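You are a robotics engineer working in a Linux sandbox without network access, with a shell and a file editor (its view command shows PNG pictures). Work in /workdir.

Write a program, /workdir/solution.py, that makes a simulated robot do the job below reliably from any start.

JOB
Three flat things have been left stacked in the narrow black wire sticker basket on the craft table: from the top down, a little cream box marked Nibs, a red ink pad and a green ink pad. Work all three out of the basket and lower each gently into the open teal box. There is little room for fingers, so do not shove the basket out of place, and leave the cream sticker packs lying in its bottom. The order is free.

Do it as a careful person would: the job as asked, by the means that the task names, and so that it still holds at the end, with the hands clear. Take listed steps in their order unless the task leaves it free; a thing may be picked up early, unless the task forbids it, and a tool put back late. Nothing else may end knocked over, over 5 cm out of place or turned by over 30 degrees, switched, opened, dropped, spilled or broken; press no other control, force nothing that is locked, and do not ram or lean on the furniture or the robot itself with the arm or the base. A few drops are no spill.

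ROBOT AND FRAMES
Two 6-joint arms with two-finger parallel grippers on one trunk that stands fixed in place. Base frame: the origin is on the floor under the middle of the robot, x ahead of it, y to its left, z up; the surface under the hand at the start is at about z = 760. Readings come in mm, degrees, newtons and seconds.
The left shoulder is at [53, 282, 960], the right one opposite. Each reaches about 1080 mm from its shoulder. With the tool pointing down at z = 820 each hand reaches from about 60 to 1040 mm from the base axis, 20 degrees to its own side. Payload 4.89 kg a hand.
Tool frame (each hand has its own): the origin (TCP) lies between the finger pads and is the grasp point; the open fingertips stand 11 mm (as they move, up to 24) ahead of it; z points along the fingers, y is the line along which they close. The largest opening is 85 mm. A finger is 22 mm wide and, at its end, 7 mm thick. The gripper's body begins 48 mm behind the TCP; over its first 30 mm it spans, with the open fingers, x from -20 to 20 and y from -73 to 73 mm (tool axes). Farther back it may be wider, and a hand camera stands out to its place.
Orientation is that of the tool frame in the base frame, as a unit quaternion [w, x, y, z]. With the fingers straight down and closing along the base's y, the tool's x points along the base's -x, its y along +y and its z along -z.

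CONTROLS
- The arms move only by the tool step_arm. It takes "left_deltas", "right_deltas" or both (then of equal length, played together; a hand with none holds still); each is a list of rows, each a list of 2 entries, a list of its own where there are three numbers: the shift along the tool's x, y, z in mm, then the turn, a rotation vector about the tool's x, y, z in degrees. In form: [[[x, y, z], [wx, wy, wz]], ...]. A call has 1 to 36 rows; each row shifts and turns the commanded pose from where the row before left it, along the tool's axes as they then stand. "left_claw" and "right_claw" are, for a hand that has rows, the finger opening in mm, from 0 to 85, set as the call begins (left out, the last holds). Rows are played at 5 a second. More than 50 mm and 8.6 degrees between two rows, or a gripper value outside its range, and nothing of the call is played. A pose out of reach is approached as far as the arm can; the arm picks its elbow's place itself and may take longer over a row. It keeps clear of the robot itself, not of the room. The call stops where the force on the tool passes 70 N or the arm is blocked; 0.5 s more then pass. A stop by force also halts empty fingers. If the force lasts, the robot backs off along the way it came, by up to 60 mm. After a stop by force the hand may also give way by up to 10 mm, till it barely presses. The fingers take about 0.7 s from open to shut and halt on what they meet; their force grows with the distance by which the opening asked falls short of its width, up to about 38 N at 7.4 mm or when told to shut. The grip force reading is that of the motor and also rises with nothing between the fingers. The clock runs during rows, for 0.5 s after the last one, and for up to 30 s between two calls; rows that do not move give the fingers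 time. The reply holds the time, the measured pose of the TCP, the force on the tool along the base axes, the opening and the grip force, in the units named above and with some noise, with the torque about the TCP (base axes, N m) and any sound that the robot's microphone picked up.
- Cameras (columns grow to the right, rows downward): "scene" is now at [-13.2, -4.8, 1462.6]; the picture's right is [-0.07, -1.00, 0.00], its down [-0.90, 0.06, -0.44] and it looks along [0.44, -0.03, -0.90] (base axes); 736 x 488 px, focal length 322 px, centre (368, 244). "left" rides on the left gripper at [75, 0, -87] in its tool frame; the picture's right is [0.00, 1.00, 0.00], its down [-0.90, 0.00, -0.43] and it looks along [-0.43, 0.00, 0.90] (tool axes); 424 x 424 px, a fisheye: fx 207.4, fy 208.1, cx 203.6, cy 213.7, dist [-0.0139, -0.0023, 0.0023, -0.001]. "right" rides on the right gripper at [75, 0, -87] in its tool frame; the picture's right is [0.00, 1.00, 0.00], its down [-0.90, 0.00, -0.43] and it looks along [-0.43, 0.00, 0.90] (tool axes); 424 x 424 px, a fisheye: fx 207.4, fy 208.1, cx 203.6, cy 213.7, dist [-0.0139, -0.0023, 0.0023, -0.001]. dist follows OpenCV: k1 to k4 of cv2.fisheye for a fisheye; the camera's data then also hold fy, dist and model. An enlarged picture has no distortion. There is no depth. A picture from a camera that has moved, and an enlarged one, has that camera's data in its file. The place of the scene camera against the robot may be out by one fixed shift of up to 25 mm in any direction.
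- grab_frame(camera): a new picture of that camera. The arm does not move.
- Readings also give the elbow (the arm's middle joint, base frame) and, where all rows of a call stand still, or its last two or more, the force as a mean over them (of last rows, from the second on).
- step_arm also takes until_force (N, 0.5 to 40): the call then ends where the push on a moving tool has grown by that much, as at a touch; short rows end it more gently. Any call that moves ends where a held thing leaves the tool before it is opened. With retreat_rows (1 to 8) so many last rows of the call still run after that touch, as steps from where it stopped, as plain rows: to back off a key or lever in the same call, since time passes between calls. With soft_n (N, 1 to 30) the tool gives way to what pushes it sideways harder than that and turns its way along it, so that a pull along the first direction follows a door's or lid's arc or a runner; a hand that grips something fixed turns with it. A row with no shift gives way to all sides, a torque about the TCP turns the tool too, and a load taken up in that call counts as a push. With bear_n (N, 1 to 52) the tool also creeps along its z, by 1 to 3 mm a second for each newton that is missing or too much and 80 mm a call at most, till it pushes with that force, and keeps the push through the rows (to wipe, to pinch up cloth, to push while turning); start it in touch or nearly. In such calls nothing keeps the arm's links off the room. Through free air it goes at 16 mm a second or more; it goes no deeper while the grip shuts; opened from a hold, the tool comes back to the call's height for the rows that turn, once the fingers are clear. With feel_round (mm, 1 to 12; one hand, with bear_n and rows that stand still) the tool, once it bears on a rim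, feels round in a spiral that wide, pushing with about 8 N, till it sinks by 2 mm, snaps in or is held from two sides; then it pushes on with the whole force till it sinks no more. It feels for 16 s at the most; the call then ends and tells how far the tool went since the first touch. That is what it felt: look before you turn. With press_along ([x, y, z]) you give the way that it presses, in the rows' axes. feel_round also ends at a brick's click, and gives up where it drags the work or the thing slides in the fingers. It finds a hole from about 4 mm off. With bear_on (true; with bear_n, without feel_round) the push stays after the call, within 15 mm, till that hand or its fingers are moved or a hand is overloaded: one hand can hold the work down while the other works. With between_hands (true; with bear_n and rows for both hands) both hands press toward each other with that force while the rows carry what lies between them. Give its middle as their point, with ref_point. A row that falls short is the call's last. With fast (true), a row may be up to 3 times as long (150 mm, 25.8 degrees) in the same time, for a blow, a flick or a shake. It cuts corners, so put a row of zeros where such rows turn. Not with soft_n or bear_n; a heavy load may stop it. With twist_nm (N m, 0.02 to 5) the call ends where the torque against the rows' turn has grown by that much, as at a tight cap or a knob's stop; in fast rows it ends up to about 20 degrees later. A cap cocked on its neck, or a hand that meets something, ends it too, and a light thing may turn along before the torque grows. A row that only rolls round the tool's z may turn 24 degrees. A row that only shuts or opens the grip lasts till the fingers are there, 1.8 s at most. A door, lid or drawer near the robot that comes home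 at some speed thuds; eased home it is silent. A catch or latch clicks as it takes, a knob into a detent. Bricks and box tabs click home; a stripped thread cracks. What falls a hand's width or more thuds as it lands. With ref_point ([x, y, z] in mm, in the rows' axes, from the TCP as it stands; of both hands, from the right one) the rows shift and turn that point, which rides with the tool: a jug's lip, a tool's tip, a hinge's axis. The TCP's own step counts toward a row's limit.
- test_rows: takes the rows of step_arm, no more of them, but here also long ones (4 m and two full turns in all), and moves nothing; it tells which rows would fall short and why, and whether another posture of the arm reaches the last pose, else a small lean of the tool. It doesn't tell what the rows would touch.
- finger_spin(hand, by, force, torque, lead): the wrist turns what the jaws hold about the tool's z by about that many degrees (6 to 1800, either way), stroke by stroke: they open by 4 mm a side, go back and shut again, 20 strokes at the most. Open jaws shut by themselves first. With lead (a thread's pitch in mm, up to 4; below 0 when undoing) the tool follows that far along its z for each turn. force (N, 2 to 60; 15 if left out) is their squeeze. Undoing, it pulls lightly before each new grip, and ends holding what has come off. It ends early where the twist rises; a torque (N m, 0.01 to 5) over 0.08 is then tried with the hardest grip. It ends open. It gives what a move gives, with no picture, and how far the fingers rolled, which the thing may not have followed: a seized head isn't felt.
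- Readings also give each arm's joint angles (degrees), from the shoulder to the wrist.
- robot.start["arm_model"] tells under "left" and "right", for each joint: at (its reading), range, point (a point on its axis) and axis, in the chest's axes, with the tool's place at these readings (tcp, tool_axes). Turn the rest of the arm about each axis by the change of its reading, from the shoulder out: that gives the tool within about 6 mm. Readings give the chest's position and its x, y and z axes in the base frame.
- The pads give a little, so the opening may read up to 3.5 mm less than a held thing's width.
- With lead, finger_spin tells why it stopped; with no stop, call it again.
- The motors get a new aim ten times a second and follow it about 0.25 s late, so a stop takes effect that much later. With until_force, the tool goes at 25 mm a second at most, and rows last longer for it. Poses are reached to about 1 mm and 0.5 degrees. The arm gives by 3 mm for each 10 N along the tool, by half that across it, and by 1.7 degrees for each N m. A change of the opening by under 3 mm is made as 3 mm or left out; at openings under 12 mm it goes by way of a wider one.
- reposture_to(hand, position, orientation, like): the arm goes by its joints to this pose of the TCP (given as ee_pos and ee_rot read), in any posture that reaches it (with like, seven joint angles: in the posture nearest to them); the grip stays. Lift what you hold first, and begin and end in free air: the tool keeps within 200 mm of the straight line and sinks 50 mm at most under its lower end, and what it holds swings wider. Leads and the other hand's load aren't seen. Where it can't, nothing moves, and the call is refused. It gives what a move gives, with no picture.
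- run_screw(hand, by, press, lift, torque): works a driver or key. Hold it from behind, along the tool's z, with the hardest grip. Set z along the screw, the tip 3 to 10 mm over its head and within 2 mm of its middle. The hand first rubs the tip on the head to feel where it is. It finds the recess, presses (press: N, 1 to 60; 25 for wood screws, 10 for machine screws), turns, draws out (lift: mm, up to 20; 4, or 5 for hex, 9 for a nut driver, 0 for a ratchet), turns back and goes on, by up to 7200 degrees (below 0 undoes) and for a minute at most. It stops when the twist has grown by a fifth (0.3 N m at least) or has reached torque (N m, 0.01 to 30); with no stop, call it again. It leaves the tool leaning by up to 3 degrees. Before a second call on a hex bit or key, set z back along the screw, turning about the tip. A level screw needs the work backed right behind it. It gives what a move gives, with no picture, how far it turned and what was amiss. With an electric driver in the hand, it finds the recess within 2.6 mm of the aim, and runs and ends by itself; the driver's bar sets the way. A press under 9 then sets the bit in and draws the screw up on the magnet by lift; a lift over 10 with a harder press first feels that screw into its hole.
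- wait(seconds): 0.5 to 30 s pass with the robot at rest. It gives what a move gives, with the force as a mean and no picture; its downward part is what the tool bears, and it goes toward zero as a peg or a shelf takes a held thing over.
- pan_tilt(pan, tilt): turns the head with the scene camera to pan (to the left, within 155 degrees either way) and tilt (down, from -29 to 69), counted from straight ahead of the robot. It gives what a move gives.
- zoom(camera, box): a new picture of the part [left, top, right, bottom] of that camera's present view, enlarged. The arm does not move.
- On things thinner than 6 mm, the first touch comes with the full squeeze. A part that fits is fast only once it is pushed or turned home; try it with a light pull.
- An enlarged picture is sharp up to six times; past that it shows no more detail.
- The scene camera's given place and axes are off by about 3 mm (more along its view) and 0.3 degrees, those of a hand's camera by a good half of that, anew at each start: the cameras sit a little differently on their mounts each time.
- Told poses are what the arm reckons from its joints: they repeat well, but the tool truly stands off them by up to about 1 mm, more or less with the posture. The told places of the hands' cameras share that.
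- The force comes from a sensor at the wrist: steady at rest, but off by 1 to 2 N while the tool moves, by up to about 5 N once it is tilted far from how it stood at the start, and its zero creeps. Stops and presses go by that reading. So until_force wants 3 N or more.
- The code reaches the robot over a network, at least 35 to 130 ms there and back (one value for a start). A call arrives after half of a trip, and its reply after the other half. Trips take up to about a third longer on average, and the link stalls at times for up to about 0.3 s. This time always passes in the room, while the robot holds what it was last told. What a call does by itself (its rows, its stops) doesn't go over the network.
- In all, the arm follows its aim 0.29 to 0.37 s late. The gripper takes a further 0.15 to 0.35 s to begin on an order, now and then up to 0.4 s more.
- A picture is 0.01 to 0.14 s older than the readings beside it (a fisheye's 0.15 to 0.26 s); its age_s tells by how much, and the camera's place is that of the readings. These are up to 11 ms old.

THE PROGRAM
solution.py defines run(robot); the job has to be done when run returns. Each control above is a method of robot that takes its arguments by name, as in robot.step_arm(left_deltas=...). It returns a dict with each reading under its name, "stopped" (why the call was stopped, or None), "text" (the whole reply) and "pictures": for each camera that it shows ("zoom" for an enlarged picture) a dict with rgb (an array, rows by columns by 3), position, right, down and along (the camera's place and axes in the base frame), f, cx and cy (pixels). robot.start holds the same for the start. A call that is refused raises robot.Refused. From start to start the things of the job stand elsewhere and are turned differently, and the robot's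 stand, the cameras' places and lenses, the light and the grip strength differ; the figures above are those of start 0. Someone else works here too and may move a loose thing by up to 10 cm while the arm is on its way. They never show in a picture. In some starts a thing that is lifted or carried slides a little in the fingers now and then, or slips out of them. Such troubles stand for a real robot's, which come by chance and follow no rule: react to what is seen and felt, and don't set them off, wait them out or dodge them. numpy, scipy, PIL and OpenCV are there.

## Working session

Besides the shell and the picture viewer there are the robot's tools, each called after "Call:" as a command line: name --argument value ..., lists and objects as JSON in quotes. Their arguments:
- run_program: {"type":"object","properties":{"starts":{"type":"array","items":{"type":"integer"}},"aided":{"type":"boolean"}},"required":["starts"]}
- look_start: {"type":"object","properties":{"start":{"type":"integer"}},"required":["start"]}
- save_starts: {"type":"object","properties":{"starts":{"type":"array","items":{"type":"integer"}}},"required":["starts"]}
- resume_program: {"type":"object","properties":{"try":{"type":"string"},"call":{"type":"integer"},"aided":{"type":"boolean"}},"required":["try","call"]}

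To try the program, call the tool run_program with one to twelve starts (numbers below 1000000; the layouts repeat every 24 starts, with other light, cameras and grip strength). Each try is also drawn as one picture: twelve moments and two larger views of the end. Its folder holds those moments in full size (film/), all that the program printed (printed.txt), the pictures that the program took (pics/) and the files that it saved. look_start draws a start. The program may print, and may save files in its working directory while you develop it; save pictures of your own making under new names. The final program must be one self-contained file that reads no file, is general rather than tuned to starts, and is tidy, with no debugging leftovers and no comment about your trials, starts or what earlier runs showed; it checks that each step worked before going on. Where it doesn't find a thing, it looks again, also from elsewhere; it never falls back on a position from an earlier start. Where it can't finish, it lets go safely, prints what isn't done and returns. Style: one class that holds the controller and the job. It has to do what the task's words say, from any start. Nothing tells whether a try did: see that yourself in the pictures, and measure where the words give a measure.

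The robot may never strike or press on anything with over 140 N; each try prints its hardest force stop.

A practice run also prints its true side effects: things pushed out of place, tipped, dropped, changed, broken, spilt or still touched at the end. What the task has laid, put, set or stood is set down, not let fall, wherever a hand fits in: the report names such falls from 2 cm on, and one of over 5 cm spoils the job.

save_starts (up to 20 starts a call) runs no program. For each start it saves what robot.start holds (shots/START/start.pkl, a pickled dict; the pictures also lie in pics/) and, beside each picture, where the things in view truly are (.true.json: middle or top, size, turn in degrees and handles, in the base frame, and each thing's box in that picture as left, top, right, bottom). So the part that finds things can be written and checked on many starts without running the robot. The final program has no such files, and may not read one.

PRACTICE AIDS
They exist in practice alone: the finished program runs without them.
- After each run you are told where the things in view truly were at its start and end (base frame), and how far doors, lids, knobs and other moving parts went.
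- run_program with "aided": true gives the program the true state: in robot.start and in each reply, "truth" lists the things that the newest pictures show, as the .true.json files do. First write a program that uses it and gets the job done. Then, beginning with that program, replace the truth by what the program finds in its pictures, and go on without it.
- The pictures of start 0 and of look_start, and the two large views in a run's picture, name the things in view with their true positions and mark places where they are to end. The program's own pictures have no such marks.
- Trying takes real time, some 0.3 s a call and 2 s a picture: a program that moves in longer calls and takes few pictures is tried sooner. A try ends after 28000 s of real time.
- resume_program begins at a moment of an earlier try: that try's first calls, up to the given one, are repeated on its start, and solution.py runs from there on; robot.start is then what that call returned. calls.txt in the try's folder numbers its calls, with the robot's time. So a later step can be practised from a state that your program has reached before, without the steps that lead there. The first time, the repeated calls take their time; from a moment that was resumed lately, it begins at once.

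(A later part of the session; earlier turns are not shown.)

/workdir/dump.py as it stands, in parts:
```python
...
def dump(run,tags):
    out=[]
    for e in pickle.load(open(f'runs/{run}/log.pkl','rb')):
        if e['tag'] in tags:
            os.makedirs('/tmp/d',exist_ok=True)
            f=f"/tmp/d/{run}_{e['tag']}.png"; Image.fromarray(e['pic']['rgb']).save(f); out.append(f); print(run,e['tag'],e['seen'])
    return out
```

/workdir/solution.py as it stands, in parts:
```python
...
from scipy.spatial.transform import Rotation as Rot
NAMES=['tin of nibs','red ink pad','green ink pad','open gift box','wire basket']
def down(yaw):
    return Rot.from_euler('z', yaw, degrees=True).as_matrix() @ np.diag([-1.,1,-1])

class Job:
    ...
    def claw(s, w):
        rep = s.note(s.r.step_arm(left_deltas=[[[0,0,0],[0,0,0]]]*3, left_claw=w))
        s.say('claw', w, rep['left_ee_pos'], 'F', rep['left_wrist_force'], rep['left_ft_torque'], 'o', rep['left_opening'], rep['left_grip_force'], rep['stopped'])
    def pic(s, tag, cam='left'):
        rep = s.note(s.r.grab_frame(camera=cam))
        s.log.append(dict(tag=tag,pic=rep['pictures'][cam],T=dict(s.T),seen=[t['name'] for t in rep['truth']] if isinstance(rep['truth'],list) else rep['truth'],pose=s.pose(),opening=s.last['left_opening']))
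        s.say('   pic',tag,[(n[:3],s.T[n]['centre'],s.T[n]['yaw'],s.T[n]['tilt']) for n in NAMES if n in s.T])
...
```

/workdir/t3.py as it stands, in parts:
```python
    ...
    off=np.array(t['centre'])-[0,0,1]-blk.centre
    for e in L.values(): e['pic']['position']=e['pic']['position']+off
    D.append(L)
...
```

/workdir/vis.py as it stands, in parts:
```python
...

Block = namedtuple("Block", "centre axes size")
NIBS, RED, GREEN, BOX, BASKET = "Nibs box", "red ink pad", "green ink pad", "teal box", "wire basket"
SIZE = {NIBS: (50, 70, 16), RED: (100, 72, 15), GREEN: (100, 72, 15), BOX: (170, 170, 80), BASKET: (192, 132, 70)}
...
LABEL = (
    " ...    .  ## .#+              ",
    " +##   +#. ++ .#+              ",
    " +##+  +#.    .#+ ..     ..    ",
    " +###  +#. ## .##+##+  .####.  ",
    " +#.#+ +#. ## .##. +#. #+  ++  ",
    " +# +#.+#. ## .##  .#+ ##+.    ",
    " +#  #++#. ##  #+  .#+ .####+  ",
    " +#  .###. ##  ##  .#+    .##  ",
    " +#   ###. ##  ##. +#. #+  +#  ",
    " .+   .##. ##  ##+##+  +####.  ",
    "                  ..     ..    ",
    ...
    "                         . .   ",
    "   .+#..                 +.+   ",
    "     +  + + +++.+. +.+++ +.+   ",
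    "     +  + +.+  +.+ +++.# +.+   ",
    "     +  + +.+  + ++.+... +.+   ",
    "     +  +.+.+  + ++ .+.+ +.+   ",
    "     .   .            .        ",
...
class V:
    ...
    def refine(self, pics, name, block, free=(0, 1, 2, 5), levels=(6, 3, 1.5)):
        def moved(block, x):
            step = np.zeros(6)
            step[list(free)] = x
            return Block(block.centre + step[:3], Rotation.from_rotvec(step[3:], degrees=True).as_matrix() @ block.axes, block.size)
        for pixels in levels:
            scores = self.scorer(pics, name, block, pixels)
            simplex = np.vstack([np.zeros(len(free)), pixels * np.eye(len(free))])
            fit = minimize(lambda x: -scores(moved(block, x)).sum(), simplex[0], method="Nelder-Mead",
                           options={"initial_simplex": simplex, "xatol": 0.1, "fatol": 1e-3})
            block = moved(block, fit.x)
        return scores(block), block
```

```bash
cd /workdir; cat > job.py <<'E'
"""Work the Nibs box and two ink pads out of the wire basket and lower them into the teal box.

Lengths are in mm and angles in degrees, in the base frame. The left hand does the job, pointing down.
"""
from collections import namedtuple
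from itertools import product

import cv2
import numpy as np
from scipy.optimize import minimize
from scipy.spatial.transform import Rotation

Block = namedtuple("Block", "centre axes size")
Grasp = namedtuple("Grasp", "spot yaw width opening room")

NIBS, RED, GREEN, BOX, BASKET = "Nibs box", "red ink pad", "green ink pad", "teal box", "wire basket"
THINGS = (NIBS, RED, GREEN)
SIZE = {NIBS: (50, 70, 16), RED: (100, 72, 15), GREEN: (100, 72, 15), BOX: (170, 170, 80), BASKET: (192, 132, 69)}
PAD_ROUNDING = (1, 1, 3)  # how far a pad's visible outline lies inside its bounding block
PAD_LID = 2.5             # height of a pad's lid, which is narrower than its body
WALL = {BOX: (1.5, 0), BASKET: (0, 10)}  # inset of the wall's middle at the rim, and taper to the foot
BOX_FLOOR = 4
TABLE = 760
HUE = {RED: (358, 14, 0.28), GREEN: (138, 24, 0.14), BOX: (186, 19, 0.22)}  # hue, spread, least saturation
ENOUGH = {NIBS: 0.65, RED: 0.5, GREEN: 0.5, BOX: 0.4, BASKET: 0.13}  # least score of a true match

# The print on the Nibs box, in cells of 2 mm.
LABEL = (
    " ...    .  ## .#+              ",
    " +##   +#. ++ .#+              ",
    " +##+  +#.    .#+ ..     ..    ",
    " +###  +#. ## .##+##+  .####.  ",
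    " +#.#+ +#. ## .##. +#. #+  ++  ",
    " +# +#.+#. ## .##  .#+ ##+.    ",
    " +#  #++#. ##  #+  .#+ .####+  ",
    " +#  .###. ##  ##  .#+    .##  ",
    " +#   ###. ##  ##. +#. #+  +#  ",
    " .+   .##. ##  ##+##+  +####.  ",
    "                  ..     ..    ",
    "                               ",
    "                               ",
    "                         . .   ",
    "   .+#..                 +.+   ",
    "     +  + + +++.+. +.+++ +.+   ",
    "     +  + +.+  +.+ +++.# +.+   ",
    "     +  + +.+  + ++.+... +.+   ",
    "     +  +.+.+  + ++ .+.+ +.+   ",
    "     .   .            .        ",
    "                               ",
    "                               ",
)

# The fingertips' reach ahead of the TCP by opening, and a finger's thickness by height above the TCP.
TIP_REACH = ((0, 20.5, 40.5, 50.5, 60.5, 72.4, 76.4, 80.5, 85.3), (24.1, 24.4, 22.7, 21, 18.8, 15.7, 14.3, 12.8, 11))
FINGER = ((-10, 20, 27, 35), (8, 13, 20, 31))
WIDE_OPEN, FEELER = 85, 20
LOOK_HEIGHT, TRAVEL_HEIGHT = TABLE + 170, TABLE + 340
UP = np.array([0.0, 0.0, 1.0])


class Unpacker:
    """Finds the things in the cameras' pictures and moves them one by one, top first."""

    def __init__(self, robot):
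        self.robot = robot
        self.state = robot.start
        self.camera_shift = np.zeros(3)
        self.seen = {}
        self.packed = []

    # ---------------------------------------------------------------- geometry

    @staticmethod
    def turn(yaw):
        return Rotation.from_euler("z", yaw, degrees=True).as_matrix()

    @staticmethod
    def heading(direction):
        return np.degrees(np.arctan2(direction[1], direction[0]))

    @staticmethod
    def top(block):
        return block.centre[2] + np.abs(block.axes[2]) @ block.size / 2

    @staticmethod
    def at(spot, height):
        return np.array([spot[0], spot[1], height], float)

    @staticmethod
    def tip_reach(opening):
        return np.interp(opening, *TIP_REACH)

    def inside(self, point, holder):
        """Whether a point lies within the basket or the box."""
        block = self.seen[holder]
        return bool(np.all(np.abs(block.axes.T @ (point - block.centre)) < block.size / 2))

    # ------------------------------------------------------------------ motion

    def pose(self, hand="left"):
        w, x, y, z = self.state[hand + "_ee_rot"]
        return np.array(self.state[hand + "_ee_pos"], float), Rotation.from_quat([x, y, z, w]).as_matrix()

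    def yaw(self):
        """The hand's turn about the vertical; at 0 its camera is on the robot's side."""
        return (self.heading(-self.pose()[1][:, 0]) + 140) % 360 - 140

    def play(self, stops, hand="left", claw=None, step=40, **options):
        """Take the hand through (position, yaw) stops. Returns why it was halted, or None."""
        position, axes = self.pose(hand)
        rows = []
        for goal, yaw in stops:
            spin = Rotation.from_matrix(axes.T @ self.turn(yaw) @ np.diag([-1, 1, -1])).as_rotvec(degrees=True)
            count = int(max(np.linalg.norm(goal - position) / step, np.linalg.norm(spin) / 8)) + 1
            for _ in range(count):
                rows.append([(axes.T @ (goal - position) / count).tolist(), (spin / count).tolist()])
                axes = axes @ Rotation.from_rotvec(spin / count, degrees=True).as_matrix()
            position = goal
        if claw is not None:
            options[hand + "_claw"] = float(claw)
        for first in range(0, len(rows), 36):
            self.state = self.robot.step_arm(**{hand + "_deltas": rows[first:first + 36]}, **options)
            if self.state["stopped"]:
                return self.state["stopped"]
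        return None

    def move(self, goal, yaw=None, claw=None, within=8):
        """Move through free air, and make sure that the hand got there."""
        yaw = self.yaw() if yaw is None else yaw
        for _ in range(4):
            halfway = [((self.pose()[0] + goal) / 2, (self.yaw() + yaw) / 2)] if abs(yaw - self.yaw()) > 120 else []
            halted = self.play(halfway + [(goal, yaw)], claw=claw)
            if halted:
                raise RuntimeError(halted)
            if np.linalg.norm(self.pose()[0] - goal) < within:
                return
        if np.linalg.norm(self.pose()[0] - goal) > max(within, 2):
            raise RuntimeError("the hand does not get to where it should go")

    def rise(self, height):
        position = self.pose()[0]
        if position[2] < height - 3:
            self.move(self.at(position, height))

    def lower(self, height, force, step=5):
        """Sink slowly to a height. Returns whether the hand met something on the way."""
        return bool(self.play([(self.at(self.pose()[0], height), self.yaw())], step=step, until_force=force))

    def set_opening(self, opening):
        self.state = self.robot.step_arm(left_deltas=[[[0, 0, 0], [0, 0, 0]]] * 3, left_claw=float(opening))

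    def holding(self, width):
        return abs(self.state["left_opening"] - width) < 4 and self.state["left_grip_force"] > 10

    # ------------------------------------------------------------------ vision

    def picture(self):
        pic = dict(self.robot.grab_frame(camera="left")["pictures"]["left"])
        pic["position"] = pic["position"] + self.pose()[1] @ self.camera_shift
        return pic

    @staticmethod
    def sample(pic, image, points):
        """The image's values where the picture shows these points."""
        rays = points - pic["position"]
        x, y, z = rays @ pic["right"], rays @ pic["down"], rays @ pic["along"]
        if pic.get("model") == "fisheye":
            radius = np.hypot(x, y) + 1e-9
            angle = np.arctan2(radius, z)
            scale = angle * np.polyval([*pic["dist"][::-1], 1], angle * angle) / radius
        else:
            scale = 1 / np.maximum(z, 1e-3)
        cols, rows = pic["cx"] + pic["f"] * x * scale, pic["cy"] + pic.get("fy", pic["f"]) * y * scale
        return cv2.remap(image, *(np.atleast_2d(c).astype(np.float32) for c in (cols, rows)), cv2.INTER_LINEAR)

    @staticmethod
    def evidence(pic, name):
        """Per pixel, how much it has the thing's colour or, for print and wire, is a thin dark line."""
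        if name not in pic:
            rgb = pic["rgb"].astype(np.float32)
            high, low = rgb.max(2), rgb.min(2)
            if name in HUE:
                white = rgb[(high > np.percentile(high, 75)) & (high < 252) & (low > 0.8 * high)]
                if len(white) > 100:
                    rgb *= white.mean() / np.median(white, axis=0)
                hue, saturation, value = cv2.split(cv2.cvtColor(cv2.GaussianBlur(rgb, (0, 0), 0.6), cv2.COLOR_RGB2HSV))
                middle, spread, least = HUE[name]
                near = np.abs((hue - middle + 180) % 360 - 180) < spread
                pic[name] = (near & (saturation > least) & (saturation * value > 9)).astype(np.float32)
            else:
                ground = cv2.morphologyEx(high, cv2.MORPH_CLOSE, np.ones((15, 15), np.uint8))
                pic[name] = (ground - high) / (ground + 20)
        return pic[name]

    @staticmethod
    def probe(name, block, eye, gap):
        """Points in the block's own frame, weighted by whether evidence is to be expected there or not."""
        half = block.size / 2 - (PAD_ROUNDING if name in (RED, GREEN) else 0)
        if name == NIBS:
            ink = np.array([[" .+#".index(c) for c in row] for row in LABEL], np.float32)
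            ink = cv2.GaussianBlur(ink, (0, 0), gap / 4)
            cells = 2.0 * np.indices(ink.shape).reshape(2, -1).T - np.array(ink.shape) + 1
            return np.c_[cells, np.full(len(cells), half[2])], ink.ravel() - ink.mean()
        eye = block.axes.T @ (eye - block.centre)
        points, outward = [], []
        for (k, i, j), a, b in product(((0, 1, 2), (1, 0, 2), (2, 0, 1)), (-1, 1), (-1, 1)):
            on_rim = k < 2 and b > 0
            on_outline = (a * eye[i] > half[i]) != (b * eye[j] > half[j])
            if on_rim if name == BASKET else on_outline:
                edge = np.zeros((int(half[k] / 1.5), 3))
                edge[:, k] = np.linspace(-0.88, 0.88, len(edge)) * half[k]
                edge[:, [i, j]] = a * half[i], b * half[j]
                normal = np.cross(np.eye(3)[k], edge[0] - eye)
                points.append(edge)
                outward.append(np.tile(normal * np.sign(normal @ edge[0]) / np.linalg.norm(normal), (len(edge), 1)))
        points, outward = np.vstack(points), np.vstack(outward) * gap
        offsets, weights = ((0, -2, 2), (1, -0.5, -0.5)) if name == BASKET else ((-1, 1), (1, -1))
        return np.vstack([points + o * outward for o in offsets]), np.repeat(weights, len(points)) / len(points)

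    def candidates(self, pic, name, around, reach, tops):
        """The likeliest level poses of a thing near a spot, with its top at one of the given heights."""
        size = np.array(SIZE[name], float)
        cell, gap, yaws = {NIBS: (2, 4, range(0, 360, 10)), BOX: (4, 8, range(0, 90, 6)),
                           BASKET: (2.5, 2.5, range(0, 180, 3))}.get(name, (2.5, 5, range(0, 180, 9)))
        margin = int((np.hypot(*size[:2]) / 2 + 2 * gap) / cell) + 2
        span = int(reach / cell) + margin
        grid = (np.moveaxis(np.indices((2 * span + 1,) * 2), 0, -1) - span) * cell + np.asarray(around)[:2]
        points, weights = self.probe(name, Block(np.zeros(3), np.eye(3), size), 1e4 * UP, gap)
        blur = gap / 2 * pic["f"] / np.linalg.norm(pic["position"] - self.at(around, np.mean(tops)))
        image = cv2.GaussianBlur(self.evidence(pic, name), (0, 0), blur / 2 if name == NIBS else blur)
        plans = [self.sample(pic, image, np.dstack([grid, np.full(grid.shape[:2], top)])) for top in tops]
        peaks = []
        for yaw in yaws:
            stencil, area = np.zeros((2, 2 * margin + 1, 2 * margin + 1), np.float32)
            cells = tuple(np.rint((points @ self.turn(yaw).T)[:, :2] / cell).astype(int).T + margin)
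            np.add.at(stencil, cells, weights)
            np.add.at(area, cells, 1 / len(weights))
            for top, plan in zip(tops, plans):
                scores = cv2.matchTemplate(plan, stencil, cv2.TM_CCORR)
                if name == NIBS:
                    mean, square = (cv2.matchTemplate(p, area, cv2.TM_CCORR) for p in (plan, plan * plan))
                    scores /= np.sqrt(np.abs(square - mean * mean) + 1e-3)
                for _ in range(3):
                    _, score, _, (col, row) = cv2.minMaxLoc(scores)
                    cv2.circle(scores, (col, row), 5, -1, -1)
                    peaks.append((score, self.at(grid[row + margin, col + margin], top - size[2] / 2), yaw))
        chosen = []
        for _, centre, yaw in sorted(peaks, key=lambda peak: -peak[0]):
            if len(chosen) < 5 and all(np.linalg.norm((centre - other.centre)[:2]) > 12 for other in chosen):
                chosen.append(Block(centre, self.turn(yaw), size))
        return chosen

    def scorer(self, pics, name, block, pixels):
        """A function that tells how well each picture agrees with a pose close to the block's."""
        views = []
        for pic in pics:
            gap = pixels * np.linalg.norm(pic["position"] - block.centre) / pic["f"]
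            image = cv2.GaussianBlur(self.evidence(pic, name), (0, 0), pixels / 2)
            views.append((pic, image, *self.probe(name, block, pic["position"], gap)))

        def scores(pose):
            result = []
            for pic, image, points, weights in views:
                found = self.sample(pic, image, points @ pose.axes.T + pose.centre)[0]
                norm = np.linalg.norm(found - found.mean()) * np.linalg.norm(weights) + 1e-6 if name == NIBS else 1
                result.append(found @ weights / norm)
            return np.array(result)
        return scores

    def fit(self, pics, name, block, free="xyzw"):
        """Fit a pose to pictures, coarse to fine; x, y, z are shifts and u, v, w turns. Returns score and pose."""
        def moved(start, values):
            change = np.zeros(6)
            change[["xyzuvw".index(c) for c in free]] = values
            spin = Rotation.from_rotvec(change[3:], degrees=True).as_matrix()
            return Block(start.centre + change[:3], spin @ start.axes, start.size)

        for pixels in (5, 3, 1.5) if name in HUE else (2.5, 1.5):
            scores = self.scorer(pics, name, block, pixels)
            simplex = np.vstack([np.zeros(len(free)), pixels * np.eye(len(free))])
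            best = minimize(lambda values: -scores(moved(block, values)).sum(), simplex[0], method="Nelder-Mead",
                            options={"initial_simplex": simplex, "xatol": 0.1, "fatol": 1e-3})
            block = moved(block, best.x)
        return scores(block).min(), block

    def detect(self, pic, name, around, reach):
        """The thing's pose as one picture shows it, or None."""
        if name in THINGS:
            tops, free = range(TABLE + 15, TABLE + 100, 14), "xyzw"
        else:
            tops, free = [self.top(self.seen[name]) if name in self.seen else TABLE + SIZE[name][2]], "xyw"
        fits = [self.fit([pic], name, block, free) for block in self.candidates(pic, name, around, reach, tops)]
        if name == BASKET and name not in self.seen:
            fits = [fit for fit in fits if self.shows_pads(pic, fit[1])]
        score, block = max(fits, key=lambda fit: fit[0], default=(0, None))
        return block if score > ENOUGH[name] else None

    def shows_pads(self, pic, basket):
        points = (np.indices((21, 13, 1)).reshape(3, -1).T - (10, 6, 0)) * 5.0 @ basket.axes.T + basket.centre + 15 * UP
        return sum(self.sample(pic, self.evidence(pic, name), points).mean() for name in (RED, GREEN)) > 0.1

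    # ----------------------------------------------------------------- finding

    def look(self, spot, height=LOOK_HEIGHT, yaw=0):
        """A picture with the open hand over a spot."""
        self.rise(min(height, LOOK_HEIGHT))
        self.move(self.at(spot, height), yaw, WIDE_OPEN)
        return self.picture()

    def overviews(self):
        """Pictures of the table: by the head, then by the hand from high up, then by the turned head."""
        self.rise(TRAVEL_HEIGHT)
        yield dict(self.robot.grab_frame(camera="scene")["pictures"]["scene"])
        for spot in ((450, 250), (450, 0), (650, 150)):
            yield self.look(spot, TRAVEL_HEIGHT + 100)
        for pan, tilt in ((25, 55), (-25, 55), (0, 40)):
            self.state = self.robot.pan_tilt(pan=pan, tilt=tilt)
            yield dict(self.robot.grab_frame(camera="scene")["pictures"]["scene"])

    def find_holder(self, name):
        """Find the basket or the box from afar and confirm it from above."""
        for pic in self.overviews():
            block = self.detect(pic, name, (550, 0), 500)
            if block is None:
                continue
            self.move(self.at(block.centre, TRAVEL_HEIGHT), 0, WIDE_OPEN)
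            pic = self.picture()
            block = self.detect(pic, name, block.centre, 150)
            if block is not None:
                self.seen[name] = block
                return
        raise RuntimeError(f"the {name} is not to be seen")

    def calibrate(self):
        """Measure the hand camera's sideways mounting error: it changes sign when the hand is turned round."""
        for _ in range(2):
            basket, places = self.seen[BASKET], []
            for yaw in (180, 0):
                pic = self.look(basket.centre, yaw=yaw)
                score, basket = self.fit([pic], BASKET, self.detect(pic, BASKET, basket.centre, 120) or basket)
                places.append(basket.centre if score > ENOUGH[BASKET] else np.full(3, np.nan))
            shift = self.at((places[0] - places[1]) / 2, 0)
            if np.linalg.norm(shift) < 8:
                self.camera_shift += self.pose()[1].T @ shift
                self.seen[BASKET] = basket._replace(centre=basket.centre + shift)
                return
            self.find_holder(BASKET)

    def update(self, pic, name):
        """Bring the pose of the basket or the box up to date. Returns whether the picture shows it."""
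        score, block = self.fit([pic], name, self.seen[name], "xyw")
        if score < 1.5 * ENOUGH[name]:
            block = self.detect(pic, name, self.seen[name].centre, 130)
        if block is not None:
            self.seen[name] = block
        return block is not None

    def locate(self, name, spot):
        """Find a thing, first at a spot, then round the basket and the box; fit it in two views."""
        basket, box = self.seen[BASKET].centre, self.seen[BOX].centre
        between = (basket + box) / 2
        for place, height in ((spot, LOOK_HEIGHT), (between, LOOK_HEIGHT + 50), (basket, LOOK_HEIGHT + 50),
                              (box, LOOK_HEIGHT + 50), (between, TRAVEL_HEIGHT)):
            first = self.look(place + (30, 0, 0), height)
            block = self.detect(first, name, place, height - TABLE)
            if block is None:
                continue
            second = self.look(block.centre, LOOK_HEIGHT - 30)
            score, block = self.fit([first, second], name, block)
            if score > ENOUGH[name]:
                for holder in (BASKET, BOX):
                    if np.linalg.norm(self.seen[holder].centre - block.centre) < 200:
                        self.update(second, holder)
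                return block
        return None

    # ---------------------------------------------------------------- grasping

    def walls(self):
        """Points on the walls of the basket and the box."""
        along = np.linspace(-1, 1, 50)
        ring = np.vstack([np.c_[along, np.full(50, side)][:, order] for side in (-1, 1) for order in ([0, 1], [1, 0])])
        points = []
        for (name, (inset, taper)), level in product(WALL.items(), np.linspace(0, 1, 5)):
            centre, axes, size = self.seen[name]
            outline = np.c_[ring * (size[:2] / 2 - inset - taper * level), np.full(len(ring), (0.5 - level) * size[2])]
            points.append(outline @ axes.T + centre)
        return np.vstack(points)

    def clearance(self, walls, spot, yaw, opening):
        """The least room between the walls and a hand that comes straight down to a spot."""
        x, y, height = ((walls - spot) @ self.turn(yaw)).T
        beside = np.maximum(np.abs(x) - np.interp(height, (15, 27), (11, 20)),
                            np.abs(y) - opening / 2 - np.interp(height, *FINGER))
        fingers = np.maximum(beside, -self.tip_reach(opening) - height)
        camera = np.maximum.reduce([np.abs(x + 60) - 45, np.abs(y) - 30, 55 - height])
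        return min(fingers.min(), camera.min()) - 1.5

    def grip_depth(self, name, block):
        """As deep as the fingers can go without taking hold of what the thing lies on."""
        on_pad = name != GREEN and self.inside(block.centre, BASKET)
        return block.size[2] + ((PAD_LID - 1 if name == NIBS else 1) if on_pad else 0)

    def plan_grasp(self, name, block):
        """The grasp across the thing's sides that leaves the fingers most room."""
        walls, options = self.walls(), []
        walls = walls[np.linalg.norm((walls - block.centre)[:, :2], axis=1) < 170]
        walls = np.vstack([walls, block.centre - 1000 * UP])
        for across in (0, 1):
            width, length = block.size[across], block.size[1 - across]
            if width > WIDE_OPEN - 8:
                continue
            height = self.top(block) - self.grip_depth(name, block) + self.tip_reach(width)
            facing = self.heading(block.axes[:, across]) % 180 - 90
            for yaw, slide, aside, spare in product((facing, (facing + 300) % 360 - 120), np.linspace(-0.3, 0.3, 7) * length,
                                                    range(-4, 5), (7, 10, 13)):
                spot = self.at(block.centre + self.turn(yaw) @ (slide, aside, 0), height)
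                room = min(self.clearance(walls, spot, yaw, width + spare), spare / 2 - abs(aside))
                cost = abs(slide) / 20 + abs(yaw) / 120 + abs(aside) / 10 + across * -0.5
                options.append((min(room, 4) - cost, Grasp(spot, yaw, width, width + spare, room)))
        return max(options, key=lambda option: option[0])[1]

    def feel_top(self, block, yaw):
        """Touch the thing's top with the nearly shut fingers. Returns the block at its true height."""
        expected = self.top(block) + self.tip_reach(FEELER)
        self.move(self.at(block.centre, self.pose()[0][2]), yaw, FEELER)
        self.move(self.at(block.centre, expected + 14))
        if not self.lower(expected - 12, force=3, step=3):
            raise RuntimeError("the fingers felt nothing where the thing was seen")
        felt = self.pose()[0][2] - self.tip_reach(self.state["left_opening"])
        self.rise(self.pose()[0][2] + 8)
        return block._replace(centre=block.centre + (felt - self.top(block)) * UP)

    def pick(self, name, block):
        grasp = self.plan_grasp(name, block)
        if grasp.room < 0:
            raise RuntimeError("there is no room for the fingers")
        felt = self.feel_top(block, grasp.yaw)
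        above = self.pose()[0][2]
        self.set_opening(grasp.opening)
        score, now = self.fit([self.picture()], name, block)
        if score < 0.7 * ENOUGH[name] or np.linalg.norm(now.centre - block.centre) > 8:
            raise RuntimeError("the thing is no longer where it was")
        spot = grasp.spot + felt.centre - block.centre
        self.move(self.at(spot, above), grasp.yaw, within=0.6)
        if self.lower(spot[2], force=5) and self.pose()[0][2] > spot[2] + 1.5:
            raise RuntimeError("a finger met something on the way down")
        if abs(self.pose()[0][2] - spot[2]) > 0.3:
            self.lower(spot[2], force=5)
        self.set_opening(0)
        if not self.holding(grasp.width):
            self.set_opening(grasp.opening)
            raise RuntimeError("the fingers did not close on the thing")
        return grasp._replace(spot=spot)

    # ----------------------------------------------------------------- the job

    def square_to_box(self):
        return (self.heading(self.seen[BOX].axes[:, 0]) - self.yaw() + 45) % 90 - 45 + self.yaw()

    def carry(self, name, grasp):
        """Lift the held thing just over the rims and lower it onto whatever lies in the middle of the box."""
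        hang = self.tip_reach(grasp.width)
        height = self.top(self.seen[BOX]) + hang + 16
        stops = [(self.at(grasp.spot, height), grasp.yaw)] * 2
        for _ in range(4):
            target = self.seen[BOX].centre
            halted = self.play(stops + [(self.at(target, height), self.square_to_box())], step=45)
            if halted or not self.holding(grasp.width):
                raise RuntimeError("the thing slipped")
            stops = []
            if self.update(self.picture(), BOX) and np.linalg.norm(self.seen[BOX].centre - target) < 4:
                break
        else:
            raise RuntimeError("the box is not where it was")
        pile = self.top(self.seen[BOX]) - SIZE[BOX][2] + BOX_FLOOR + sum(SIZE[other][2] for other in self.packed)
        self.move(self.at(self.seen[BOX].centre, pile + hang + 20), step=30) if False else self.move(self.at(self.seen[BOX].centre, pile + hang + 20))
        if not self.lower(pile + hang - 45, force=3.5) or not self.holding(grasp.width):
            raise RuntimeError("the thing did not come to rest in the box")
        self.set_opening(grasp.width + 9)

    def let_go(self):
        """Put down whatever is still in the fingers and get the hand clear."""
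        self.state = self.robot.wait(seconds=1)
        if self.state["left_opening"] > 8 and self.state["left_grip_force"] > 10:
            self.lower(TABLE, force=3.5)
            self.set_opening(min(self.state["left_opening"] + 9, WIDE_OPEN))
        self.rise(LOOK_HEIGHT)

    def transfer(self, name):
        """Get one thing into the box, starting afresh whenever a step fails."""
        spot = self.seen[BASKET].centre
        for _ in range(8):
            try:
                block = self.locate(name, spot)
                if block is None:
                    return
                if self.inside(block.centre, BOX):
                    self.packed.append(name)
                    return
                self.carry(name, self.pick(name, block))
            except RuntimeError as trouble:
                print(f"{name}: {trouble}; looking again")
                self.let_go()
            spot = self.pose()[0]

    def park_right_hand(self):
        position = self.pose("right")[0]
        height = max(position[2], TABLE + 490)
        self.play([(self.at(position, height), 0), (np.array([650, -450, height]), 0)], hand="right")

    def run(self):
        try:
            self.park_right_hand()
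            self.find_holder(BOX)
            self.find_holder(BASKET)
            self.calibrate()
            for name in THINGS:
                self.transfer(name)
            self.rise(LOOK_HEIGHT + 80)
        except (RuntimeError, self.robot.Refused) as trouble:
            print(f"Stopping: {trouble}")
            self.let_go()
        missing = [name for name in THINGS if name not in self.packed]
        print("Not in the teal box: " + ", ".join(missing) if missing else "All three things lie in the teal box.")


def run(robot):
    Unpacker(robot).run()
E
sed -i 's/        self.move(self.at(self.seen\[BOX\].centre, pile + hang + 20), step=30) if False else self.move/        self.move/' job.py
cat > dev.py <<'E'


# ---- development logging
import pickle, time as _time
class Spy:
    def __init__(s, robot):
        s.r = robot; s.start = robot.start; s.Refused = robot.Refused; s.lines = []; s.pics = []; s.T = {}; s.t = 0; s.note(robot.start)
    def note(s, rep):
        s.now = {t['name']: t for t in rep.get('truth') or []}
        s.T.update(s.now)
    def __getattr__(s, k):
        f = getattr(s.r, k)
        def call(**a):
            rep = f(**a); s.note(rep)
            if 'left_ee_pos' in rep:
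                s.t = rep['time_s']; s.rep = rep
                o = {x: (len(y) if x.endswith('deltas') else y) for x, y in a.items()}
                snd = [l for l in rep['text'].split('\n') if 'thud' in l or 'sound' in l]
                s.lines.append(f"{s.t:6.1f} {k} {o} -> {rep['left_ee_pos']} F{rep['left_wrist_force']} o{rep['left_opening']} g{rep['left_grip_force']} {(rep['stopped'] or '')[:40]} {snd or ''}")
            else:
                s.pics.append(dict(pic=list(rep['pictures'].values())[0], T=dict(s.T), now=list(s.now), t=s.t)); s.lines.append(f'   pic {len(s.pics)-1}')
            return rep
        return call
def show(x):
    if isinstance(x, Block): return f"B{x.centre.round(1)} y{Unpacker.heading(x.axes[:,0]):.1f} t{np.degrees(np.arccos(min(1,abs(x.axes[2,2])))):.0f}"
    if isinstance(x, (tuple, list)): return '(' + ' '.join(show(y) for y in x) + ')'
    if isinstance(x, dict): return 'pic'
    if isinstance(x, (np.ndarray, float, np.floating)): return str(np.round(x, 2))
    return str(x)
def logged(name):
    f = getattr(Unpacker, name)
    def g(self, *a, **k):
        depth = self.__dict__.setdefault('_stack', []); depth.append(name); t0 = _time.process_time()
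        try: r = f(self, *a, **k)
        finally: depth.pop()
        if not (name == 'fit' and depth and depth[-1] in ('detect', 'explore')):
            self.robot.lines.append(f"   {name} {a[1] if name in ('fit','detect','update') else show(a[:1])} = {show(r)} [{_time.process_time()-t0:.2f}s]")
        return r
    setattr(Unpacker, name, g)
for _n in ('fit', 'detect', 'update', 'locate', 'plan_grasp', 'feel_top', 'pick'):
    logged(_n)
def run(robot):
    spy = Spy(robot); job = Unpacker(spy)
    try: job.run()
    finally:
        print('t', spy.t, 'shift', job.camera_shift.round(1))
        open('lines.txt', 'w').write('\n'.join(spy.lines)); pickle.dump(spy.pics, open('pics.pkl', 'wb'))
E
cat job.py dev.py > solution.py; python -c "import solution"
```

```text
(no output)
```

Call:
run_program --starts '[1]' --aided true

```text
start 1: the program ran to its end; ended at 19 s after 13 calls; force stops 0; side effects: none; picture: runs/011_start1/film.png
truly, at the start (base frame, mm): tin of nibs middle [370.0, 130.0, 830.0], turned 90.0 degrees; open gift box middle [422.0, -86.0, 800.0], turned -94.0 degrees; red ink pad middle [370.0, 130.0, 814.0], turned -180.0 degrees; green ink pad middle [370.0, 130.0, 799.0], turned -180.0 degrees; thick notebook middle [655.0, -35.0, 877.0], turned 100.0 degrees; corner rounder lever middle [404.0, -404.0, 1082.0], turned to -0.0 degrees (shut 0.0, open 82.0); sage notebook middle [620.0, 129.0, 864.0], turned 128.0 degrees; sage notebook middle [610.0, 121.0, 864.0], turned 128.0 degrees; sage notebook middle [600.0, 114.0, 864.0], turned 128.0 degrees; box of push pins middle [510.0, 160.0, 787.0], turned 95.0 degrees; corner rounder ram middle [422.0, -450.0, 987.0], slid to -0.0 (shut 0.0, open 70.0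); wire easel middle [611.0, 122.0, 825.0], turned 128.0 degrees; wire basket middle [375.0, 125.0, 795.0], turned 90.0 degrees; sticker pack middle [375.0, 125.0, 785.0], turned 90.0 degrees; corner rounder die middle [422.0, -450.0, 872.0], slid to -0.0 (shut 0.0, open 34.0); sticker pack middle [375.0, 125.0, 771.0], turned 88.0 degrees
truly, at the end (base frame, mm): tin of nibs middle [370.0, 130.0, 830.0], turned 90.0 degrees; open gift box middle [422.0, -86.0, 800.0], turned -94.0 degrees; red ink pad middle [370.0, 130.0, 814.0], turned -180.0 degrees; green ink pad middle [370.0, 130.0, 799.0], turned -180.0 degrees; wire basket middle [375.0, 125.0, 795.0], turned 90.0 degrees; sticker pack middle [375.0, 125.0, 785.0], turned 90.0 degrees; sticker pack middle [375.0, 125.0, 771.0], turned 88.0 degrees; box of push pins middle [510.0, 160.0, 787.0], turned 95.0 degrees; sage notebook middle [600.0, 114.0, 864.0], turned 128.0 degrees; sage notebook middle [610.0, 121.0, 864.0], turned 128.0 degrees; sage notebook middle [620.0, 129.0, 864.0], turned 128.0 degrees; wire easel middle [611.0, 122.0, 825.0], turned 128.0 degrees; corner rounder lever middle [404.0, -404.0, 1082.0], turned to -0.0 degrees (shut 0.0, open 82.0); thick notebook middle [655.0, -35.0, 877.0], turned 100.0 degrees; corner rounder ram middle [422.0, -450.0, 987.0], slid to -0.0 (shut 0.0, open 70.0); eyelet setter lever middle [394.0, -634.0, 1068.0], turned to -0.0 degrees (shut 0.0, open 82.0)
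truly, parts that move: corner rounder lever turns from 0 (shut) to 82 (open) degrees: -0 at the start, -0 to -0 on the way, -0 at the end; corner rounder ram slides from 0 (shut) to 70 (open) mm: -0 at the start, -0 to -0 on the way, -0 at the end; corner rounder die slides from 0 (shut) to 34 (open) mm: -0 at the start, -0 to -0 on the way, -0 at the end; eyelet setter lever turns from 0 (shut) to 82 (open) degrees: -0 at the start, -0 to -0 on the way, -0 at the end; eyelet setter ram slides from 0 (shut) to 70 (open) mm: -0 at the start, -0 to -0 on the way, -0 at the end
Stopping: the hand does not get to where it should go
Not in the teal box: Nibs box, red ink pad, green ink pad
t 19.2 shift [0. 0. 0.]
```

```bash
cd /workdir; cat runs/011_start1/lines.txt
```

```text
   3.1 step_arm {'right_deltas': 12} -> [529.0, 328.1, 1074.0] F[0.8, 1.2, -0.5] o85.3 g0.1  
   4.0 step_arm {'left_deltas': 1} -> [529.3, 327.9, 1099.7] F[0.0, 0.5, -0.2] o85.3 g0.0  
   pic 0
   detect teal box = B[402.  -67.2 800. ] y86.4 t0 [0.13s]
   7.2 step_arm {'left_deltas': 11, 'left_claw': 85.0} -> [401.1, -67.1, 1099.9] F[0.5, 1.4, -0.2] o85.3 g0.2  
   pic 1
   detect teal box = B[422.7 -83.6 800. ] y86.3 t0 [0.09s]
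   pic 2
   detect wire basket = B[355.1 141.8 794.5] y-0.1 t0 [0.22s]
   9.7 step_arm {'left_deltas': 6, 'left_claw': 85.0} -> [354.7, 141.5, 1098.4] F[1.1, -0.3, -0.6] o85.3 g0.1  
   pic 3
   detect wire basket = B[376.1 128.8 794.5] y0.2 t0 [0.12s]
  14.9 step_arm {'left_deltas': 24, 'left_claw': 85.0} -> [373.0, 132.2, 958.2] F[0.6, 0.3, 0.3] o85.3 g0.2  
  15.8 step_arm {'left_deltas': 4, 'left_claw': 85.0} -> [374.4, 132.9, 957.5] F[0.8, 0.8, 0.5] o85.3 g0.1  
  16.7 step_arm {'left_deltas': 4, 'left_claw': 85.0} -> [374.4, 132.9, 957.5] F[0.8, 0.6, 0.5] o85.3 g0.0  
  17.6 step_arm {'left_deltas': 4, 'left_claw': 85.0} -> [374.4, 133.7, 956.3] F[0.9, 0.9, 0.5] o85.3 g0.1  
  19.2 wait {'seconds': 1} -> [374.4, 133.6, 956.3] F[1.0, 0.8, 0.5] o85.3 g0.1  
```

```bash
cd /workdir; ls runs/011_start1; sed -n 8,12p runs/011_start1/calls.txt | cut -c1-700; python -c "
import pickle
s=pickle.load(open('shots/1/start.pkl','rb'))
for j in s['arm_model']['left']['joints'] if 'joints' in s['arm_model']['left'] else s['arm_model']['left'].items(): print(j)
"
```

```text
calls.txt
film
film.png
lines.txt
pics
pics.pkl
printed.txt
solution.py
8 9.8 s grab_frame
9 14.9 s step_arm
10 15.8 s step_arm
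11 16.7 s step_arm
12 17.6 s step_arm
('at', [-5.18, -3.68, 0.0, 103.68, 100.0, 89.98, -5.17])
('range', [[-170.0, 170.0], [-95.0, 112.0], [0.0, 0.0], [2.0, 164.0], [-66.0, 273.0], [-170.0, 170.0], [-175.0, 175.0]])
('point', [[60.0, 420.0, 0.0], [72.5, 282.6, 0.0], [72.5, 282.6, 0.0], [33.5, 410.6, 424.1], [418.0, 445.4, 356.0], [429.4, 319.0, 356.0], [529.0, 328.0, 256.0]])
('axis', [[0.0, 0.0, -1.0], [-0.0903, 0.9959, 0.0], [0.0, 0.0, 0.0], [-0.0903, 0.9959, 0.0], [0.0903, -0.9959, 0.0], [0.9959, 0.0903, -0.0001], [0.0001, 0.0003, 1.0]])
('slides', [False, False, False, False, False, False, False])
('tcp', [529.0, 327.9, 114.0])
('tool_axes', [[-1.0, -0.0002, 0.0001], [-0.0002, 1.0, -0.0003], [-0.0001, -0.0003, -1.0]])
```

View /workdir/runs/011_start1/film.png

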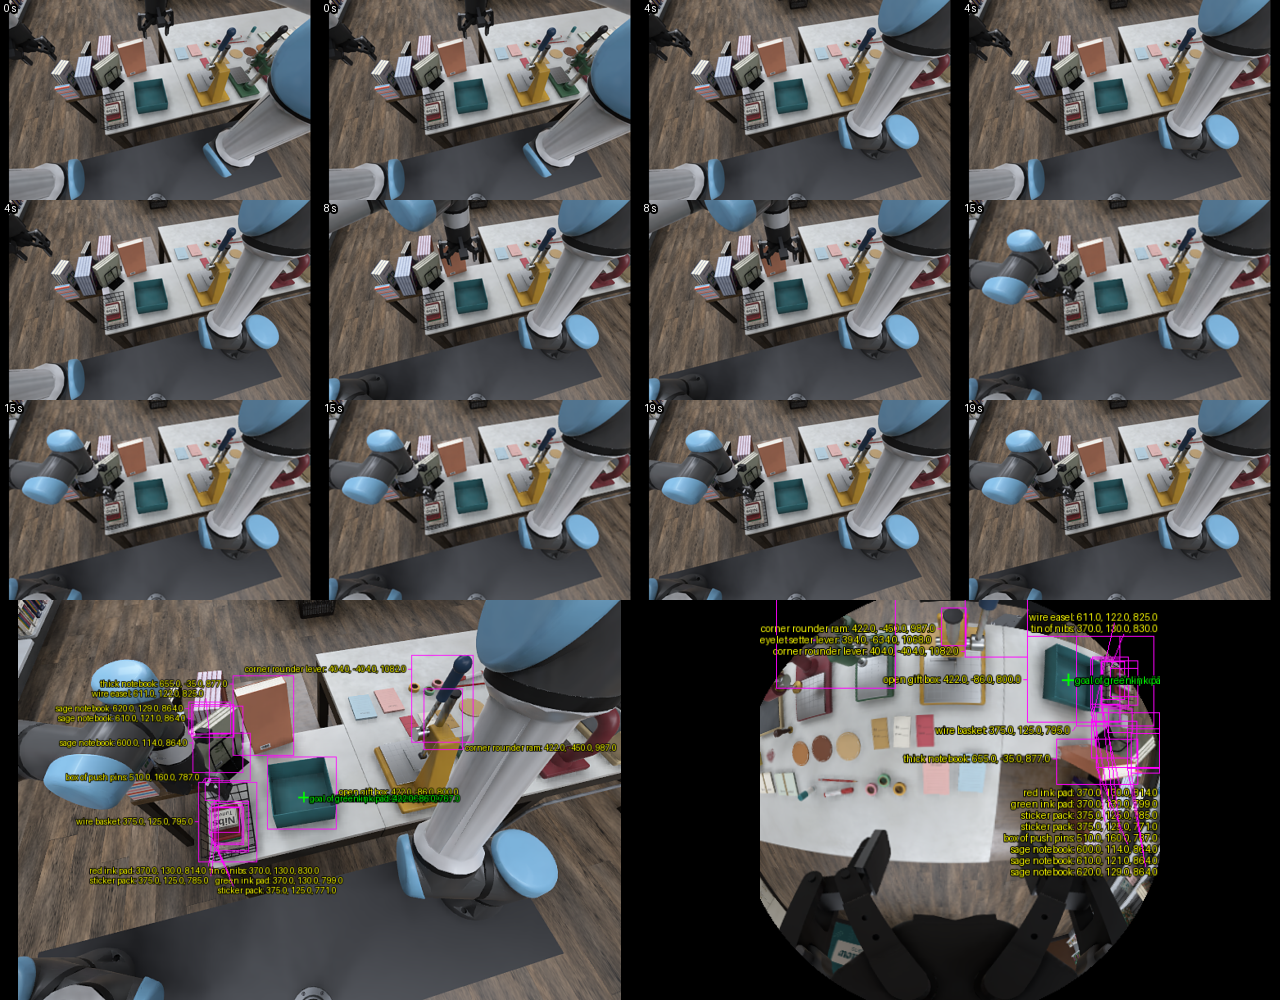

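```bash
cd /workdir; python - <<'E'
s=open('job.py').read()
s=s.replace("return (self.heading(-self.pose()[1][:, 0]) + 140) % 360 - 140","return (self.heading(-self.pose()[1][:, 0]) + 215) % 360 - 215")
old=s[s.index("    def find_holder"):s.index("    def update(self")]
new='''    def survey(self, *names):
        """Find the basket or the box from afar and confirm each from above."""
        missing = list(names)
        for overview in self.overviews():
            for name in tuple(missing):
                block = self.detect(overview, name, (550, 0), 500)
                if block is not None:
                    block = self.detect(self.look(block.centre, TRAVEL_HEIGHT), name, block.centre, 150)
                if block is not None:
                    self.seen[name] = block
                    missing.remove(name)
            if not missing:
                return
        raise RuntimeError(f"the {missing[0]} is not to be seen")

    def calibrate(self):
        """Measure the hand camera's sideways mounting error: it changes sign when the hand is turned round."""
        for _ in range(2):
            basket, places = self.seen[BASKET], []
            for yaw in (90, -90):
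                pic = self.look(basket.centre, yaw=yaw)
                score, basket = self.fit([pic], BASKET, self.detect(pic, BASKET, basket.centre, 120) or basket)
                places.append(basket.centre if score > ENOUGH[BASKET] else np.full(3, np.nan))
            shift = self.at((places[0] - places[1]) / 2, 0)
            if np.linalg.norm(shift) < 8:
                self.camera_shift += self.pose()[1].T @ shift
                self.seen[BASKET] = basket._replace(centre=basket.centre + shift)
                return
            self.survey(BASKET)

'''
s=s.replace(old,new)
s=s.replace('''            self.find_holder(BOX)
            self.find_holder(BASKET)
''','''            self.survey(BOX, BASKET)
''')
s=s.replace('''            for yaw, slide, aside, spare in product((facing, (facing + 300) % 360 - 120), np.linspace(-0.3, 0.3, 7) * length,
                                                    range(-4, 5), (7, 10, 13)):
''','''            yaws = [yaw for yaw in facing + np.array([-180, 0, 180]) if YAW_RANGE[0] < yaw < YAW_RANGE[1]]
            for yaw, slide, aside, spare in product(yaws, np.linspace(-0.3, 0.3, 7) * length, range(-4, 5), (7, 10, 13)):
''')
s=s.replace("WIDE_OPEN, FEELER = 85, 20\n","WIDE_OPEN, FEELER = 85, 20\nYAW_RANGE = (-185, 115)\n")
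open('job.py','w').write(s)
E
cat job.py dev.py > solution.py; python -c "import solution"
```

```text
(no output)
```

Call:
run_program --starts '[1]' --aided true

```text
start 1: the program ran to its end; ended at 116 s after 87 calls; force stops 0; side effects: none; picture: runs/012_start1/film.png
truly, at the start (base frame, mm): tin of nibs middle [370.0, 130.0, 830.0], turned 90.0 degrees; open gift box middle [422.0, -86.0, 800.0], turned -94.0 degrees; red ink pad middle [370.0, 130.0, 814.0], turned -180.0 degrees; green ink pad middle [370.0, 130.0, 799.0], turned -180.0 degrees; thick notebook middle [655.0, -35.0, 877.0], turned 100.0 degrees; corner rounder lever middle [404.0, -404.0, 1082.0], turned to -0.0 degrees (shut 0.0, open 82.0); sage notebook middle [620.0, 129.0, 864.0], turned 128.0 degrees; sage notebook middle [610.0, 121.0, 864.0], turned 128.0 degrees; sage notebook middle [600.0, 114.0, 864.0], turned 128.0 degrees; box of push pins middle [510.0, 160.0, 787.0], turned 95.0 degrees; corner rounder ram middle [422.0, -450.0, 987.0], slid to -0.0 (shut 0.0, open 70.0); wire easel middle [611.0, 122.0, 825.0], turned 128.0 degrees; wire basket middle [375.0, 125.0, 795.0], turned 90.0 degrees; sticker pack middle [375.0, 125.0, 785.0], turned 90.0 degrees; corner rounder die middle [422.0, -450.0, 872.0], slid to -0.0 (shut 0.0, open 34.0); sticker pack middle [375.0, 125.0, 771.0], turned 88.0 degrees
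truly, at the end (base frame, mm): tin of nibs middle [423.0, -84.0, 772.0], turned 86.0 degrees; open gift box middle [422.0, -86.0, 800.0], turned -94.0 degrees; red ink pad middle [422.0, -84.0, 787.0], turned 177.0 degrees; green ink pad middle [423.0, -86.0, 802.0], turned 176.0 degrees; thick notebook middle [655.0, -35.0, 877.0], turned 100.0 degrees; corner rounder lever middle [404.0, -404.0, 1082.0], turned to -0.0 degrees (shut 0.0, open 82.0); sage notebook middle [600.0, 114.0, 864.0], turned 128.0 degrees; wire basket middle [375.0, 126.0, 795.0], turned 90.0 degrees; sticker pack middle [376.0, 127.0, 785.0], turned 90.0 degrees; sage notebook middle [610.0, 121.0, 864.0], turned 128.0 degrees; sticker pack middle [375.0, 127.0, 771.0], turned 87.0 degrees; sage notebook middle [620.0, 129.0, 864.0], turned 128.0 degrees; box of push pins middle [510.0, 160.0, 787.0], turned 95.0 degrees; corner rounder ram middle [422.0, -450.0, 987.0], slid to -0.0 (shut 0.0, open 70.0); wire easel middle [611.0, 122.0, 825.0], turned 128.0 degrees; eyelet setter lever middle [394.0, -634.0, 1068.0], turned to -0.0 degrees (shut 0.0, open 82.0)
truly, parts that move: corner rounder lever turns from 0 (shut) to 82 (open) degrees: -0 at the start, -0 to -0 on the way, -0 at the end; corner rounder ram slides from 0 (shut) to 70 (open) mm: -0 at the start, -0 to -0 on the way, -0 at the end; corner rounder die slides from 0 (shut) to 34 (open) mm: -0 at the start, -0 to -0 on the way, -0 at the end; eyelet setter lever turns from 0 (shut) to 82 (open) degrees: -0 at the start, -0 to -0 on the way, -0 at the end; eyelet setter ram slides from 0 (shut) to 70 (open) mm: -0 at the start, -0 to -0 on the way, -0 at the end
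All three things lie in the teal box.
t 116.1 shift [ 0.8 -2.3 -0. ]
```

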